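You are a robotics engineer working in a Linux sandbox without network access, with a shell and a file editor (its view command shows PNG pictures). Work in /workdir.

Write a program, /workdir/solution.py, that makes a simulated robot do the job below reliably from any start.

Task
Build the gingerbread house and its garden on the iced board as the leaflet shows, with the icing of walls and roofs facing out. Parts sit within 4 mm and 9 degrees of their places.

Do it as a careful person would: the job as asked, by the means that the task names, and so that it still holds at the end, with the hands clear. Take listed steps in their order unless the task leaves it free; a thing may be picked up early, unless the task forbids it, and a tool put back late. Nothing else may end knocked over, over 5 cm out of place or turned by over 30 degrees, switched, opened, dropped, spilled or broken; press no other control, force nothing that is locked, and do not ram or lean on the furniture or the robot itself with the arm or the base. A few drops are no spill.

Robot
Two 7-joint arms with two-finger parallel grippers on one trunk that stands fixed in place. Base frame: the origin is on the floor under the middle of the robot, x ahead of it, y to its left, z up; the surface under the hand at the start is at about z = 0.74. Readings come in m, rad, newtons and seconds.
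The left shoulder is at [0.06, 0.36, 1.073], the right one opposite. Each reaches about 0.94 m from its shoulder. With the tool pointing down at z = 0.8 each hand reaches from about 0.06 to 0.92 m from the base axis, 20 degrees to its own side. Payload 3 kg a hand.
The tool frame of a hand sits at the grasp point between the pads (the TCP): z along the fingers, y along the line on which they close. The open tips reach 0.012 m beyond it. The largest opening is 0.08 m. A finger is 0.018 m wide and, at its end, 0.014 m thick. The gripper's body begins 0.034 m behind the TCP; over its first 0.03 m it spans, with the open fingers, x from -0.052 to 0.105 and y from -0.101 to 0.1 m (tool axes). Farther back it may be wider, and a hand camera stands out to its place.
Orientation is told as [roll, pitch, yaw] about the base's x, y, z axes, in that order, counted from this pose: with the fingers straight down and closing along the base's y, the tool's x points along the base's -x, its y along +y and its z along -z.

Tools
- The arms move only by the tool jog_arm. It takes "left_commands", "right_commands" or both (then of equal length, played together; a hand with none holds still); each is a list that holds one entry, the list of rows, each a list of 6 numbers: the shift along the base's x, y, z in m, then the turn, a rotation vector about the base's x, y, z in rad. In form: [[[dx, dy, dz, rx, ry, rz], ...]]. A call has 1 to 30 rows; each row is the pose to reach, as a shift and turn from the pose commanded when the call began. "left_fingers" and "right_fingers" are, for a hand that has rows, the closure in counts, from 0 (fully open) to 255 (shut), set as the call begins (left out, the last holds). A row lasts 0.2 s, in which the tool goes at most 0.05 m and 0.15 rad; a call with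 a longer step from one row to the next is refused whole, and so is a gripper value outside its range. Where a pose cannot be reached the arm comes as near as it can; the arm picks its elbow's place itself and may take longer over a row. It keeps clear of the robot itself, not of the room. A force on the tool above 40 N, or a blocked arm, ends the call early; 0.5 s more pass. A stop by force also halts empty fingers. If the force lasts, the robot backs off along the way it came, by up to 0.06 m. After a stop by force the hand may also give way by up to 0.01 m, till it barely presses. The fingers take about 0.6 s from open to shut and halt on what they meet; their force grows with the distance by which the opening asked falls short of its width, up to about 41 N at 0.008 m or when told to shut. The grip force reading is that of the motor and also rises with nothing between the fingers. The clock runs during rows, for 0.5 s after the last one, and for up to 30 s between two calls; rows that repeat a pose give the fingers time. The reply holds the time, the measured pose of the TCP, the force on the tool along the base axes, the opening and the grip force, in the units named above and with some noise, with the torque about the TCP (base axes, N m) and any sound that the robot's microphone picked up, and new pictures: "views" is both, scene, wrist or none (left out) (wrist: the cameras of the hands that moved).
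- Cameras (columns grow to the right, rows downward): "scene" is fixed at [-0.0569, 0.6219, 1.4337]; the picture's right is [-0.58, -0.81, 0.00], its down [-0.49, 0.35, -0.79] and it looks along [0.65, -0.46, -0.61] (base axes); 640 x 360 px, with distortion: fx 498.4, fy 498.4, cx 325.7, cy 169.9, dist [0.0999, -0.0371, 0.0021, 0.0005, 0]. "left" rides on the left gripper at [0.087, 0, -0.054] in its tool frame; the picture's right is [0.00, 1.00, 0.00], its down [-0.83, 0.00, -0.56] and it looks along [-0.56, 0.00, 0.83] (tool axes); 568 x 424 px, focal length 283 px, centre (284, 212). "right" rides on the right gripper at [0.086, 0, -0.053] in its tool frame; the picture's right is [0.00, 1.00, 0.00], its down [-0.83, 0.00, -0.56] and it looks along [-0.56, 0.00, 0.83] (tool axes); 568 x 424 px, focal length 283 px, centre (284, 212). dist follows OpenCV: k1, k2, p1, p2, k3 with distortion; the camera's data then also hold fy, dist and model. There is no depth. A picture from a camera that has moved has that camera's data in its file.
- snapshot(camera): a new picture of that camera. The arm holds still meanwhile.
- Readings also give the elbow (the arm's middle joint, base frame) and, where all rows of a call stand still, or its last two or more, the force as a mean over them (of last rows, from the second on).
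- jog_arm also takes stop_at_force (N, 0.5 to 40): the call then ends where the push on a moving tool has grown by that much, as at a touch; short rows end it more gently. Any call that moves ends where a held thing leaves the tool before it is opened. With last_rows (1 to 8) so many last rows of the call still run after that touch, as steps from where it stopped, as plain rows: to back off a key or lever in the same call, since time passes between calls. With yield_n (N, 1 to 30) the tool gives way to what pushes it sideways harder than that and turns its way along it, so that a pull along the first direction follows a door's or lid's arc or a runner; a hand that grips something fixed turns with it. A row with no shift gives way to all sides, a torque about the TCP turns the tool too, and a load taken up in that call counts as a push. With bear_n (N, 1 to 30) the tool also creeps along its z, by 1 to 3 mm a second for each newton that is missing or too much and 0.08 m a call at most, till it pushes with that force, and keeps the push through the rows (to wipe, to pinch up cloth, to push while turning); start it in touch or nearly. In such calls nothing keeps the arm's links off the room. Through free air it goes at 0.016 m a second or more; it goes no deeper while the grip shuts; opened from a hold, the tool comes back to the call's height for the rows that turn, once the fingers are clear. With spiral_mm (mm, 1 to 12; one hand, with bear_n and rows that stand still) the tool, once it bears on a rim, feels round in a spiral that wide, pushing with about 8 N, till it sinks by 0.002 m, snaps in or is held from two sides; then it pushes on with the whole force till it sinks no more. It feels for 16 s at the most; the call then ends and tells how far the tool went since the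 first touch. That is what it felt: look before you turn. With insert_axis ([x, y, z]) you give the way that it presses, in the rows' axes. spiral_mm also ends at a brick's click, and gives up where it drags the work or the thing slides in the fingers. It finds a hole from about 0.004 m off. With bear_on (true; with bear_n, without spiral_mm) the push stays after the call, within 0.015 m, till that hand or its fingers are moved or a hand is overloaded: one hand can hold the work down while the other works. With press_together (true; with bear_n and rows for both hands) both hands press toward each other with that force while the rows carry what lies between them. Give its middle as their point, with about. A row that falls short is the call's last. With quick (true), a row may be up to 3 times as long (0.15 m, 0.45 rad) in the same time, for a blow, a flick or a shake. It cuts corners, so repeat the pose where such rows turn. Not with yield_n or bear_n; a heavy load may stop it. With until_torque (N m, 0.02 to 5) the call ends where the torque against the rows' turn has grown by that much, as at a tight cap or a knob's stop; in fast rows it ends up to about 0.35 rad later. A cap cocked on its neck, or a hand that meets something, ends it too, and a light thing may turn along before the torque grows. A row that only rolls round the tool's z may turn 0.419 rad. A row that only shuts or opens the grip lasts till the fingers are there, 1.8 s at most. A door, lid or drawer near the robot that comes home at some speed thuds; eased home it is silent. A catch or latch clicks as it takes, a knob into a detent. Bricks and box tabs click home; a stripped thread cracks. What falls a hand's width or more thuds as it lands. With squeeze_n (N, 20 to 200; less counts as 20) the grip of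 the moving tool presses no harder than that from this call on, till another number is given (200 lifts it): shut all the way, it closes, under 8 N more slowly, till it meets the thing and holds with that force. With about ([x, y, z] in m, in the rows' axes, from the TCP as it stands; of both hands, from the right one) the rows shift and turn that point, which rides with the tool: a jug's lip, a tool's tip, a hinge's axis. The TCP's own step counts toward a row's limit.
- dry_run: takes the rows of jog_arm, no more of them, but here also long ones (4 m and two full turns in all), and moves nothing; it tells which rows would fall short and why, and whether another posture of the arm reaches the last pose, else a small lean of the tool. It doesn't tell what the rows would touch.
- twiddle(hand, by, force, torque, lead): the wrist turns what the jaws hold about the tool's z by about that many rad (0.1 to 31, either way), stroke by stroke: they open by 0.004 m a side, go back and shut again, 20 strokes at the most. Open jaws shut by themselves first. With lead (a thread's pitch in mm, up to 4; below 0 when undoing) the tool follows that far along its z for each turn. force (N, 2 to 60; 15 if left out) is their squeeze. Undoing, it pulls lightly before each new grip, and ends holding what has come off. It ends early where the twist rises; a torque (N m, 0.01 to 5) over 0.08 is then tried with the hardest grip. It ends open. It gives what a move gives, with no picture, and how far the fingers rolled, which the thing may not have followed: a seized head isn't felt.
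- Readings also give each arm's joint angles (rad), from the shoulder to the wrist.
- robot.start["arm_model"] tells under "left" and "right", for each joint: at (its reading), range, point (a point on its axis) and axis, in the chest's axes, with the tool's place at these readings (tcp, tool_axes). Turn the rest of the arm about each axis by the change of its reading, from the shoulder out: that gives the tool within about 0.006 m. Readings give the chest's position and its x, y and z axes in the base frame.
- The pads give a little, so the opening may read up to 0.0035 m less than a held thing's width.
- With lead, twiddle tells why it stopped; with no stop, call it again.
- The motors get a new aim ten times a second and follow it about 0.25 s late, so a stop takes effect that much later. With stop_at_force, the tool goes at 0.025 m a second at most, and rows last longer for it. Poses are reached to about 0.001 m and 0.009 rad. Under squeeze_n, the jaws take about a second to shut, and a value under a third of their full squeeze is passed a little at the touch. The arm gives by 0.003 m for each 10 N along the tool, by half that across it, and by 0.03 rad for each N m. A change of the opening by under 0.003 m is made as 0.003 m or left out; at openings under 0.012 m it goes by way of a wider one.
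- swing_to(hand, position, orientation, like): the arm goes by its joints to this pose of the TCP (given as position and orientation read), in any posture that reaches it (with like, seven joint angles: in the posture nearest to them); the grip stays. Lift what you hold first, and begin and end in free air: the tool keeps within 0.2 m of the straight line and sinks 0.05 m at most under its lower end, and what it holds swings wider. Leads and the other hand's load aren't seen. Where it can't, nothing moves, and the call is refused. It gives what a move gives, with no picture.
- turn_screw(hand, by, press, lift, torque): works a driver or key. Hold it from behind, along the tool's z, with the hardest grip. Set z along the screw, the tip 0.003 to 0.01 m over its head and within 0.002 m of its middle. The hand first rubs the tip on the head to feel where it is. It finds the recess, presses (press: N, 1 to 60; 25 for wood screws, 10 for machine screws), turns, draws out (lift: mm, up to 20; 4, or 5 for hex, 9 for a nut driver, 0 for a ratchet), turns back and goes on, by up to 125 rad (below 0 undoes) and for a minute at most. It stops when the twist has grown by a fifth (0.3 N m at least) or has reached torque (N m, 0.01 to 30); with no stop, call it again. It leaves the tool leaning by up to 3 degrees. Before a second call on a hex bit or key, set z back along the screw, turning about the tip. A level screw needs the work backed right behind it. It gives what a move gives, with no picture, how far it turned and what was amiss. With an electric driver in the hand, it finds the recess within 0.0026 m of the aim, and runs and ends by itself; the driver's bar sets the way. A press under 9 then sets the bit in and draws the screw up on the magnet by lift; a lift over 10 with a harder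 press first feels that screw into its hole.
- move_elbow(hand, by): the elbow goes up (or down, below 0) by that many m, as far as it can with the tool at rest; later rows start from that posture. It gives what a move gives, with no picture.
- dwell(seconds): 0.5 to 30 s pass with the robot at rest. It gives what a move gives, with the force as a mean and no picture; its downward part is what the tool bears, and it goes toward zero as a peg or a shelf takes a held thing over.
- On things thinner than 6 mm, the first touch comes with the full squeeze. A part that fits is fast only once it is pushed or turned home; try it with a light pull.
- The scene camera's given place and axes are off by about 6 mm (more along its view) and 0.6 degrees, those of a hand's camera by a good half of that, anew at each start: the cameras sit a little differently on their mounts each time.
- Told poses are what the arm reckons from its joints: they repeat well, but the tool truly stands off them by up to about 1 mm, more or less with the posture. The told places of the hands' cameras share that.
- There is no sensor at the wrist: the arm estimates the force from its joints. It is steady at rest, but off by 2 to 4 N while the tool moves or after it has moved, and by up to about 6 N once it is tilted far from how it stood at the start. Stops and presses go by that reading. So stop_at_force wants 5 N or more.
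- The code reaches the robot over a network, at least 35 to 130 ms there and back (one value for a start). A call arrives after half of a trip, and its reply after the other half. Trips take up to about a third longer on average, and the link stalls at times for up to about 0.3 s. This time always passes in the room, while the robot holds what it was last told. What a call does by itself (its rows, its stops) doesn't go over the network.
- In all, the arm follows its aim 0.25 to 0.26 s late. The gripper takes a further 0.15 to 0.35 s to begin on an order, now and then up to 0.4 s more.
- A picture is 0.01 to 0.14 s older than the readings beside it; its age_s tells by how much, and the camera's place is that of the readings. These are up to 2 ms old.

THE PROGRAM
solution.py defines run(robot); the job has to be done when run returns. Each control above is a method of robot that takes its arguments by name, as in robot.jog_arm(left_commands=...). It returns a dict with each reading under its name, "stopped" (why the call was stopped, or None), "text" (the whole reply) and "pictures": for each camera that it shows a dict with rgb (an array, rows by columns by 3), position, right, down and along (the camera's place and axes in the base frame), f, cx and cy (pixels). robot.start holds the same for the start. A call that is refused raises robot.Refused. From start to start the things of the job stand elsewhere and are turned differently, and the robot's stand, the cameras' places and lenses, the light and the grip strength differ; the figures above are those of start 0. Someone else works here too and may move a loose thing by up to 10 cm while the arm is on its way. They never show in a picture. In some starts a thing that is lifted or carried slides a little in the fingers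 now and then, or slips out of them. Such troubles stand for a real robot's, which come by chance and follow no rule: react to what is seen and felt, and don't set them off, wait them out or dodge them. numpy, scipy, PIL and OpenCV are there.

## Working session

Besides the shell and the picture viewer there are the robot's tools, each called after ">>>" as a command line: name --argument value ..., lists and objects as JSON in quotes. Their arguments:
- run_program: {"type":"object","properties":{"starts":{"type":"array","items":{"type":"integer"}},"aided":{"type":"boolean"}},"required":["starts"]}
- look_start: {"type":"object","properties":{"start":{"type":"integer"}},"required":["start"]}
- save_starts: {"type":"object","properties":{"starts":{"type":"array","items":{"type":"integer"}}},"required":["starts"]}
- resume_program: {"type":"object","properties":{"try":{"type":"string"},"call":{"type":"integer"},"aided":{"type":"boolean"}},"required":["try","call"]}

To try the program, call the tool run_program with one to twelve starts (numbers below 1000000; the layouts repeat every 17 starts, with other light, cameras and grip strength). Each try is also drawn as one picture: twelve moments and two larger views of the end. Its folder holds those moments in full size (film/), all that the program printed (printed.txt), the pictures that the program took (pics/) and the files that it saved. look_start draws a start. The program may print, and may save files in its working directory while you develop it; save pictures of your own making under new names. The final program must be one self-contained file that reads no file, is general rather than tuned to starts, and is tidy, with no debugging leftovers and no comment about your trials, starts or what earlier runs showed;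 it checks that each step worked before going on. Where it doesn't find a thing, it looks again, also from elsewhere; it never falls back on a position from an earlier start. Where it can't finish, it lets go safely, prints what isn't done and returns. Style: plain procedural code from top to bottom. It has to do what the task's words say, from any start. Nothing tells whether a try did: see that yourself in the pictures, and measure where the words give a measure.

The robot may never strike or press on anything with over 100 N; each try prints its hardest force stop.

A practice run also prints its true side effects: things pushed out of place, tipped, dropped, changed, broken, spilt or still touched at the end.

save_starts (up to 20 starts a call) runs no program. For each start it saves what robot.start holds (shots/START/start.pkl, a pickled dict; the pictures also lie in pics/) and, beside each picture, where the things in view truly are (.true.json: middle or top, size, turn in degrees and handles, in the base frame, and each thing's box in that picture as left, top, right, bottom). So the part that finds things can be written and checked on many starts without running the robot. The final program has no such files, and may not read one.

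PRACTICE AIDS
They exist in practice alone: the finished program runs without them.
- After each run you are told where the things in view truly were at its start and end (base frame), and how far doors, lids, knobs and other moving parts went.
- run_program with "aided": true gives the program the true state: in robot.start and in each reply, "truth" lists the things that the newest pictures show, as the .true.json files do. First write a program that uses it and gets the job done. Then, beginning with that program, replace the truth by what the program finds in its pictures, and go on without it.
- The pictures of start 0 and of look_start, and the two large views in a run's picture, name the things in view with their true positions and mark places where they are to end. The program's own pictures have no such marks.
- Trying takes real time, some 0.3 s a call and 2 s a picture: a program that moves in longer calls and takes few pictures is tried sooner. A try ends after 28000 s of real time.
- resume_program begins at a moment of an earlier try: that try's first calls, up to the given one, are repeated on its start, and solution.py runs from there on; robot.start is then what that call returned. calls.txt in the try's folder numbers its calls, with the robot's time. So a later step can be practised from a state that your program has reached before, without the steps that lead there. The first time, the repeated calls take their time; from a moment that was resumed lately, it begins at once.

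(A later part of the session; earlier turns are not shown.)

```bash
cd /workdir && ls && wc -l src/*.py
```

```text
bak
build.py
cfg.py
dev.py
e1.py
e2.py
e3.py
e4.py
e5.py
e6.py
e7.py
e8.py
e9.py
ed.py
found0.pkl
found14.pkl
found3.pkl
found7.pkl
found9.pkl
geo.py
ks.py
lg.sh
lib0.py
lint.py
m1.py
m2.py
m3.py
m4.py
o1
o1.txt
o2
o2.txt
pics
rev_014_start0.pkl
rev_018_start104.pkl
runs
shots
solution.py
src
start0
t1.py
t10.py
t11.py
t12.py
t2.py
t20.py
t21.pkl
t21.py
t22.py
t23.py
t24.py
t25.py
t26.py
t27.py
t28.py
t29.py
t3.py
t30.py
t31.py
t32.py
t33.py
t34.py
t35.py
t36.py
t37.py
t38.py
t4.py
t40.py
t41.py
t42.py
t43.py
t44.py
t5.py
t6.py
t7.py
t8.py
t9.py
t_cal.py
t_col.py
tail_log.py
tail_survey.py
tt.py
v1.py
x_crush.py
   290 src/a_geometry.py
   161 src/b_kit.py
   208 src/c_vision.py
   377 src/d_arm.py
   200 src/e_board.py
   276 src/f_search.py
   401 src/g_plan.py
   121 src/h_corner.py
   151 src/i_track.py
   250 src/j_work.py
   185 src/z_main.py
  2620 total
```

```bash
cd /workdir && cat src/g_plan.py
```

```text
# ---------------------------------------------------------------------------------------------------
# Choosing grips. A grip is the tool's pose in the part's frame. A stop is a pose of the part in which
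# it is taken up or let go. A hold is a hand with a grip, at a stop.
# ---------------------------------------------------------------------------------------------------

STAND_OFF = 55 * MM               # how far back along the fingers a hand waits and looks before it grips
SPARE = 12 * MM                   # how much wider than the part the fingers open to take it
RELEASE = 7 * MM                  # and to let it go
HOVER = 20 * MM                   # how far a carried part stays above the height from which it goes straight down
AWKWARD = 6                       # the cost from which a part is rather set down and taken anew
PAD = np.stack(np.meshgrid(np.linspace(-8, 8, 7), 0, np.linspace(-5, 10, 7)), -1).reshape(-1, 3) * MM


def tool_frames(closing):
    """The tool's rotations that close along this line, one for each way of coming at it."""
    first = unit(np.cross(closing, (0, 1, 0) if abs(closing[1]) < 0.9 else (1, 0, 0)))
    for angle in np.arange(0, 360, 15) * DEG:
        z = np.cos(angle) * first + np.sin(angle) * np.cross(closing, first)
        for y in (closing, -closing):
            yield np.c_[np.cross(y, z), y, z]


def face_grips(shape):
    """Grips on a plate's two faces, with their widths and costs."""
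    solid = shape["solids"][0]
    for rotation in tool_frames(np.array([0.0, 1.0, 0.0])):
        local = (shape["skin"] - shape["middle"]) @ rotation
        for side in np.arange(-7, 8) * 9 * MM:
            strip = local[np.abs(local[:, 0] - side) < 6 * MM, 2]
            for depth in (2, 7, 13, 20) if len(strip) else ():
                grip = frame(rotation, shape["middle"] + rotation @ (side, 0, strip.min() + depth * MM))
                cover = np.mean(outline_distance(solid, carry(grip, PAD)) < 0)
                if cover > 0.4:
                    yield grip, 6 * MM, 1.5 * (1 - cover) ** 2 + 0.025 * max(13 - depth, 0) + 10 * abs(grip[0, 3])


def pinch_grips(shape):
    """Grips on the shape's pinches, with their widths and costs."""
    for a, b in np.array(shape["pinches"]) * MM:
        on_rim = abs(a[1]) < MM and shape["box"][1, 1] < 4 * MM
        for rotation in tool_frames(unit(b - a)):
            depths = [(0, 3), (0, -1), (0, -4.5)] + [(-5, -5), (5, -5)] * (not on_rim)
            if on_rim and abs(rotation[1, 2]) > 0.6:
                slant = rotation[1, 0] * np.sign(rotation[1, 2])
                lowest = 10.5 * abs(rotation[1, 2]) + 9 * abs(slant)
                side = -6 * np.sign(slant) * (abs(slant) > 0.1)
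                depths.append((side, (2.1 - lowest - side * slant) / abs(rotation[1, 2])))
            for side, depth in depths:
                grip = frame(rotation, (a + b) / 2 + rotation @ (side, 0, depth) * MM)
                lever = np.linalg.norm(np.cross((a + b) / 2 - shape["middle"], rotation[:, 1]))
                cost = 0.8 * on_rim + 0.07 * (3 - depth) + 0.05 * abs(side) + (60 if is_round(shape) else 6) * lever
                yield grip, np.linalg.norm(b - a), cost


def pad_inset(points):
    """How far points in the tool's frame lie inside the outline of the pads."""
    return np.minimum(9 * MM - np.abs(points[:, 0]), 8.25 * MM - np.abs(points[:, 2] - 2.5 * MM))


def pad_width(shape, grip):
    """How wide the shape is between the pads."""
    local = carry(inverse(grip), shape["skin"])
    return np.ptp(local[pad_inset(local) > 0, 1])


def only_pads_touch(shape, grip, width):
    """Whether the hand can come into this grip, and touches the shape there with its pads only."""
    own = gather(-1, [(shape["skin"], 0)])
    return (boxes_clearance(own, grip @ shift(z=1.2 * MM), hand_boxes(width + 2 * MM), MM) > 0.25 * MM
            and boxes_clearance(own, grip @ shift(z=-12 * MM), hand_boxes(width + SPARE), 2 * MM) > MM)


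def grips_of(shape):
    """All grips in which the shape sits squarely between the pads."""
    if "grips" not in shape:
        options = list(pinch_grips(shape)) + (list(face_grips(shape)) if shape["plate"] else [])
        shape["grips"] = [SimpleNamespace(grip=grip, width=pad_width(shape, grip) if "soft" in shape else width, cost=cost)
                          for grip, width, cost in options if only_pads_touch(shape, grip, width)]
    return shape["grips"]


def make_stop(pose, rise, spare, cost=0, up=UP, drag=(0, 0, 0)):
    return SimpleNamespace(pose=pose, rise=rise, up=up, lift=(rise + HOVER) * up, spare=spare, cost=cost, drag=drag)


def source_stops(job, part):
    """The poses in which the resting part can be taken. An upright plate may be tipped a little by the fingers."""
    pose, shape = part["pose"], part["shape"]
    rise = max([10 * MM] + [each["rise"] for each in STEPS if each["kind"] == part["kind"]
                            and np.linalg.norm((job.board["pose"] @ each["pose"] - pose)[:2, 3]) < 0.03])
    if is_round(shape):
        pose = pose @ turn(z=np.arctan2(-pose[2, 0], pose[2, 1]))
        return [make_stop(pose @ twin, rise, SPARE) for twin in shape["twins"]]
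    if not (shape["plate"] and pose[2, 2] > 0.93 and pose[2, 3] < job.table + BOARD_HEIGHT - 4 * MM):
        return [make_stop(pose, rise, SPARE)]
    lean = np.arctan2(pose[2, 1], pose[2, 2])
    stops = []
    for angle in np.array([0, -5, 5, -9, 9]) * DEG:
        tipped, change = pose @ turn(x=angle - lean), abs(angle - lean)
        spare = SPARE + 2 * change * shape["box"][1, 2]
        stops.append(make_stop(tipped, rise, spare, 0.1 * abs(angle) / DEG + 0.02 * change / DEG, tipped[:3, 2]))
    return stops


def dragged_stops(job, part, around):
    """The poses to which a closing finger can slide a part that lies free, and in which it is then taken."""
    shape, stops = part["shape"], []
    lines = np.unique(np.round([unit(np.subtract(b, a)) for a, b in shape["pinches"]], 3), axis=0)
    for stop in source_stops(job, part) if not is_racked(job, part) else ():
        for line in [line for line in lines @ stop.pose[:3, :3].T if abs(line[2]) < 0.1]:
            for length in np.array([-24, -12, 12, 24]) * MM:
                drag = length * unit(line * (1, 1, 0))
                pose = shifted(stop.pose, drag)
                if boxes_clearance(around, shifted(pose, 2 * MM * UP), shape["box"][None]) > 1 * MM:
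                    stops.append(make_stop(pose, stop.rise, SPARE + 2 * abs(length), 50 * abs(length), drag=drag))
    return stops


def goal_stops(shape, goal, rise):
    """The poses in which the part may be let go at its goal. A gumdrop may fall the last bit into its hole."""
    falls = (0, 2.5 * MM, 5 * MM) if is_round(shape) else (0,)
    return [make_stop(shifted(goal @ twin, fall * UP), rise - fall, RELEASE, 100 * fall + (k > 0 and shape["plate"]))
            for k, twin in enumerate(shape["twins"]) for fall in falls]


def table_spots(job, count):
    """Random places on the table, to both sides of the board."""
    spots = job.random.uniform((-0.14, 0.18, -BOARD_HEIGHT), (0.05, 0.45, -BOARD_HEIGHT), (count, 3))
    spots[::2, 1] *= -1
    return carry(job.board["pose"], spots)


def half_foot(shape):
    return shape["corners"][shape["corners"][:, 2] < 8 * MM, 0].max()


def groove_stops(shape, grooves, around, cost):
    """Free places where a plate can stand in a groove. A groove is a pose on its floor, and its ends along x."""
    foot, poses = half_foot(shape), []
    for pose, (low, high) in grooves:
        count = np.ceil((high - low - 2 * foot) / 0.03 - 0.01).astype(int) + 1 if high - low > 2 * foot - 0.1 * MM else 0
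        poses += [pose @ shift(x=along) @ facing for along in np.linspace(low + foot, high - foot, count)
                  for facing in (np.eye(4), ABOUT_FACE)]
    body = shape["box"][None] + ((0, 0, 10 * MM), (0, 0, 0))
    return [make_stop(pose, SLOT_DEPTH, RELEASE, cost) for pose in poses
            if boxes_clearance(without_floor(around), pose, body) > 1.5 * MM]


def slot_stops(job, part, around):
    """The board's free slots in which a plate can stand for a moment, within reach of both hands."""
    slots = [(job.board["pose"] @ step["pose"], half_foot(SHAPES[step["kind"]]) * np.array([-1, 1]))
             for step in STEPS if SHAPES[step["kind"]]["plate"] and not step["rests_on"]]
    return groove_stops(part["shape"], slots, around, 2) if part["shape"]["plate"] else []


def waiting_stops(job, part, around):
    """Free places off the board where the part can wait: in the racks for a plate, else on the table."""
    shape = part["shape"]
    if shape["plate"]:
        racks = [(rack["pose"] @ shift(z=RACK_FLOOR), rack["shape"]["box"][:, 0] + (5 * MM, -5 * MM))
                 for rack in job.fixtures[2:]]
        return groove_stops(shape, racks, around, 0)
    rest = shape["rests"][0] @ shift(*-shape["middle"])
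    poses = np.array([shift(*spot) @ turn(z=job.random.uniform(-np.pi, np.pi)) @ rest for spot in table_spots(job, 120)])
    poses[:, 2, 3] += job.table - lowest_corner(shape, poses)
    costs = [crowding(around, pose, shape) for pose in poses]
    falls = (0, 2.5 * MM) if is_round(shape) else (0,)
    return [make_stop(shifted(poses[k], fall * UP), 0, RELEASE, costs[k] + 400 * fall)
            for k in np.argsort(costs)[:40] if costs[k] < 0.75 for fall in falls]


def other_stops(job, part):
    """The places where the part can wait, but for the one where it is."""
    return [stop for stop in waiting_stops(job, part, surroundings(job, [part]))
            if (np.array(gap_between(stop.pose, part["pose"])) > (0.03, 0.5)).any()]


def crowding(around, pose, shape):
    """From 0, for a shape in the open, to 1, for one that touches something."""
    return 1 - boxes_clearance(without_floor(around), pose, shape["box"][None], 60 * MM) / (60 * MM)


def without_floor(around):
    return SimpleNamespace(**{**vars(around), "table": -1})


def room_taken(job, hold, shape):
    """Points with margins that mark the room which a hold needs for its hand, its arm and its part."""
    arm, stop = job.arms[hold.hand], hold.stop
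    tool = stop.pose @ hold.grip
    tools = np.array([tool, shifted(tool, stop.lift), tool @ shift(z=-STAND_OFF)])
    balls = link_balls(arm, solve_joints(arm, tools, np.tile(hold.joints, (3, 1)))[0])
    groups = [group for pose in tools for group in hand_points(pose, hold.width + stop.spare)]
    return groups + [(carry(shifted(stop.pose, stop.lift), shape["skin"]), 15 * MM), (balls.reshape(-1, 3), LINK_RADIUS)]


def near(around, point, radius):
    keep = np.linalg.norm(around.points - point, axis=1) < radius + around.margins
    keep[0] = True
    return SimpleNamespace(points=around.points[keep], margins=around.margins[keep], table=around.table, slabs=around.slabs)


def stop_clearance(around, tool, width, stop):
    """The hand's clearance where it takes or leaves a part: on its way in and out, and while it lifts the part."""
    wide, shut = hand_boxes(width + stop.spare), hand_boxes(width)
    tests = [(tool @ shift(z=-back), wide) for back in (0, 12 * MM, 30 * MM, STAND_OFF)]
    tests += [(tool, hand_boxes(width + spare)) for spare in np.arange(SPARE, stop.spare - SPARE, 2 * SPARE)]
    tests += [(shifted(tool, stop.lift * share), shut) for share in (0.25, 0.6, 1)]
    least = np.inf
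    for pose, boxes in tests:
        least = min(least, boxes_clearance(around, pose, boxes, 8 * MM))
        if least < -MM:
            break
    return least


def holds_at(job, hand, grips, stops, around, needed=0.6 * MM):
    """For each of the grips that serves at one of the stops, the best such hold, under the grip's number."""
    if not grips or not stops:
        return {}
    tools = (np.array([stop.pose for stop in stops])[:, None] @ np.array([each.grip for each in grips])).reshape(-1, 4, 4)
    at, number = np.divmod(np.arange(len(tools)), len(grips))
    corners = placed_points(tools, box_corners(hand_boxes(0)))
    askew = np.linalg.norm(np.cross(np.array([stop.drag for stop in stops])[at], tools[:, :3, 1]), axis=1)
    opening = np.array([each.width for each in grips])[number] + np.array([stop.spare for stop in stops])[at]
    keep = np.flatnonzero((tools[:, 2, 2] < 0.1) & (corners[..., 2] > floor_height(job, corners) + needed).all(1)
                          & (askew < 2 * MM) & (opening < FULL_OPENING + SPARE / 2))
    cost, joints = np.full(len(tools), np.inf), np.zeros((len(tools), 7))
    joints[keep], strain = solve_joints(job.arms[hand], tools[keep])
    cost[keep] = np.array([stop.cost for stop in stops])[at[keep]] + 0.6 * strain + 0.7 * (1 + tools[keep, 2, 2])
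    for moved in (tools @ shift(z=-STAND_OFF), shifted(tools, np.array([stop.lift for stop in stops])[at])):
        keep = np.flatnonzero(np.isfinite(cost))
        cost[keep] += 0.1 * solve_joints(job.arms[hand], moved[keep], joints[keep])[1]
    cost += setbacks_at(job, hand, tools, 15 * MM)
    zones = [near(around, stop.pose[:3, 3], 0.35) for stop in stops]
    balls = link_balls(job.arms[hand], joints)
    holds, tried = {}, np.zeros(len(grips), int)
    for k in np.argsort(cost)[:np.isfinite(cost).sum()]:
        g, stop = number[k], stops[at[k]]
        if g in holds and (cost[k] + grips[g].cost > holds[g].cost or tried[g] > 4):
            continue
        gap = stop_clearance(zones[at[k]], tools[k], grips[g].width, stop)
        if gap > needed and links_clearance(zones[at[k]], balls[k]) > 5 * MM:
            tried[g] += 1
            total = cost[k] + grips[g].cost + 1.5 * (1 - gap / (8 * MM)) ** 3
            if g not in holds or total < holds[g].cost:
                holds[g] = SimpleNamespace(hand=hand, grip=grips[g].grip, width=grips[g].width, cost=total, stop=stop,
                                           joints=joints[k], gap=gap)
    return holds


def all_holds(job, grips, stops, around):
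    return [hold for hand in HANDS for hold in holds_at(job, hand, grips, stops, around).values()]


def first_holds(job, part, around):
    """The holds in which the resting part can be taken."""
    grips = grips_of(part["shape"])
    return (all_holds(job, grips, source_stops(job, part), around)
            or all_holds(job, grips, dragged_stops(job, part, around), around))


def hands_fit_together(giver, taker):
    """Whether both hands have room on the part, also while the one comes and the other goes."""
    if giver.grip[:3, 2] @ taker.grip[:3, 2] > 0.6:
        return False
    for still, moving in ((giver, taker), (taker, giver)):
        around = gather(-1, hand_points(still.grip, still.width + SPARE))
        boxes = hand_boxes(moving.width + SPARE)
        for back, needed in ((0, 3 * MM), (0.02, 3 * MM), (STAND_OFF, HANDS_APART + 3 * MM)):
            if boxes_clearance(around, moving.grip @ shift(z=-back), boxes, needed) < needed:
                return False
    return True


def find_meeting(job, part, giver, taker, around):
    """A pose of the part, low over a free place, at which it can pass from one hold to the other."""
    if not hands_fit_together(giver, taker):
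        return None
    shape, count = part["shape"], 6000
    poses = np.tile(np.eye(4), (count, 1, 1))
    poses[:, :3, :3] = Rotation.from_quat(job.random.normal(size=(count, 4))).as_matrix()
    spots = carry(job.board["pose"], job.random.uniform((-0.11, -0.32, 0.04), (0, 0.32, 0.24), (count, 3)))
    poses = shifted(poses, spots) @ shift(*-shape["middle"])
    fingers = {hold.hand: (poses @ hold.grip)[:, :3, 2] for hold in (giver, taker)}
    keep = (np.maximum(fingers["left"][:, 2], fingers["right"][:, 2]) < 0.25) & (fingers["left"][:, 1] < fingers["right"][:, 1])
    poses, spots = poses[keep], spots[keep]
    standing = around.points[around.points[:, 2] > job.table + BOARD_HEIGHT + 4 * MM][::20]
    crowd = np.exp(-np.sum((spots[:, None, :2] - standing[:, :2]) ** 2, 2) / 0.07 ** 2).max(1, initial=0)
    cost, balls = 4 * (spots[:, 2] - job.table) + crowd, {}
    for hold in (giver, taker):
        joints, strain = solve_joints(job.arms[hold.hand], poses @ hold.grip)
        cost += strain + 0.3 * (1 + fingers[hold.hand][keep, 2])
        cost += 0.3 * solve_joints(job.arms[hold.hand], poses @ hold.grip @ shift(z=-STAND_OFF), joints)[1]
        balls[hold.hand] = link_balls(job.arms[hold.hand], joints)
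    for k in np.argsort(cost)[:min(np.isfinite(cost).sum(), 60)]:
        gaps = [boxes_clearance(around, poses[k], shape["box"][None])]
        for hold, other in ((giver, taker), (taker, giver)):
            tool = poses[k] @ hold.grip
            arm = gather(job.table, [(balls[other.hand][k], LINK_RADIUS + 20 * MM)])
            for zone in (around, arm):
                gaps += [boxes_clearance(zone, tool @ shift(z=-back), hand_boxes(FULL_OPENING)) for back in (0, STAND_OFF)]
                gaps.append(links_clearance(zone, balls[hold.hand][k]))
        if min(gaps) > 20 * MM:
            return poses[k]
    return None


def varied(holds, count):
    """For each hand, that many of its cheapest holds. Those that differ clearly from cheaper ones come first."""
    kept = []
    for hand in HANDS:
        unlike, alike = [], []
        for hold in sorted((hold for hold in holds if hold.hand == hand), key=lambda each: each.cost):
            twin = any((np.abs(other.grip - hold.grip)[:3] < (0.3, 0.3, 0.3, 14 * MM)).all() for other in unlike[:count])
            (alike if twin else unlike).append(hold)
        kept += (unlike + alike)[:count]
    return kept


def carrying(job, starts, stops, around, needed=0.6 * MM):
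    """The cheapest plan in which one of the holds takes the part to one of the stops, or None."""
    plans = []
    for hand in HANDS:
        own = [hold for hold in starts if hold.hand == hand]
        for number, last in holds_at(job, hand, own, stops, around, needed).items():
            plans.append(SimpleNamespace(first=own[number], last=last, cost=last.cost))
    return min(plans, key=lambda plan: plan.cost, default=None)


def by_way_of_a_rest(job, part, starts, ends, around):
    """The cheapest plan that sets the part down where one of the last holds can take it up, or None."""
    plans = []
    for stop in waiting_stops(job, part, around) + slot_stops(job, part, around):
        plan = carrying(job, starts, [stop], around)
        again = plan and carrying(job, ends, source_stops(job, dict(part, pose=stop.pose)), around, 2 * MM)
        if again:
            plans.append((plan.cost + again.cost, plan))
    return min(plans, key=lambda pair: pair[0])[1] if plans else None


def by_passing(job, part, starts, ends, around):
    """The cheapest plan that passes the part from one of the first holds to one of the last, or None."""
    pairs = sorted(((a, b) for a in starts for b in ends if a.hand != b.hand), key=lambda pair: pair[0].cost + pair[1].cost)
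    for giver, taker in pairs:
        meeting = find_meeting(job, part, giver, taker, around)
        if meeting is not None:
            return SimpleNamespace(first=giver, last=None, taker=taker, meeting=meeting)
    return None


def by_passing_twice(job, part, starts, ends, around):
    """A plan that passes the part to a hold from which it can be passed back to one of the last holds, or None."""
    for hand in HANDS:
        givers, takers = [[hold for hold in holds if hold.hand == hand][:12] for holds in (starts, ends)]
        between = [SimpleNamespace(hand=OTHER[hand], **vars(each)) for each in grips_of(part["shape"])]
        for middle in varied(between, 200) if givers and takers else ():
            if any(hands_fit_together(giver, middle) for giver in givers) and by_passing(job, part, [middle], takers, around):
                plan = by_passing(job, part, givers, [middle], around)
                if plan:
                    return plan
    return None


def find_plan(job, part, stops, without=()):
    """The next leg of the part's way to one of the stops: a first hold, and a last hold or a meeting of the hands."""
    around = surroundings(job, [part, *without])
    grips = grips_of(part["shape"])
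    starts = [SimpleNamespace(hand=hand, grip=inverse(job.in_hand[hand]), width=job.width[hand], cost=0)
              for hand in HANDS if job.held[hand] is part]
    needed = -0.5 * MM if starts else 0.6 * MM
    starts = starts or first_holds(job, part, around)
    direct = carrying(job, starts, stops, around, needed)
    if not starts or not stops or (direct and direct.cost < AWKWARD):
        return direct
    ends = varied(all_holds(job, grips, stops, around), 40)
    starts = varied(starts, 25)
    return (by_way_of_a_rest(job, part, starts, ends, around) or direct or by_passing(job, part, starts, ends, around)
            or by_passing_twice(job, part, starts, ends, around))


def clearing_plan(job, part, stops, spare):
    """Where spare parts are in the part's way: one of them, and a plan that sets it aside. Else None twice."""
    places = np.array([middle_of(part)] + [stop.pose[:3, 3] for stop in stops[:1]])
    others = sorted(((np.linalg.norm(places - middle_of(other), axis=1).min(), k) for k, other in enumerate(spare)
                     if other is not part))
    others = [spare[k] for distance, k in others[:5] if distance < 0.25]
    for count in range(1, len(others) + 1):
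        plan = find_plan(job, part, stops, others[:count])
        if plan is None:
            continue
        room = [group for hold in (plan.first, plan.last) if hasattr(hold, "stop")
                for group in room_taken(job, hold, part["shape"])]
        room = gather(-1, room)
        for other in sorted(others[:count], key=lambda each: boxes_clearance(room, each["pose"], each["shape"]["box"][None])):
            aside = [stop for stop in other_stops(job, other)
                     if boxes_clearance(room, stop.pose, other["shape"]["box"][None]) > 10 * MM]
            plan = find_plan(job, other, aside)
            if plan:
                return other, plan
    return None, None
```

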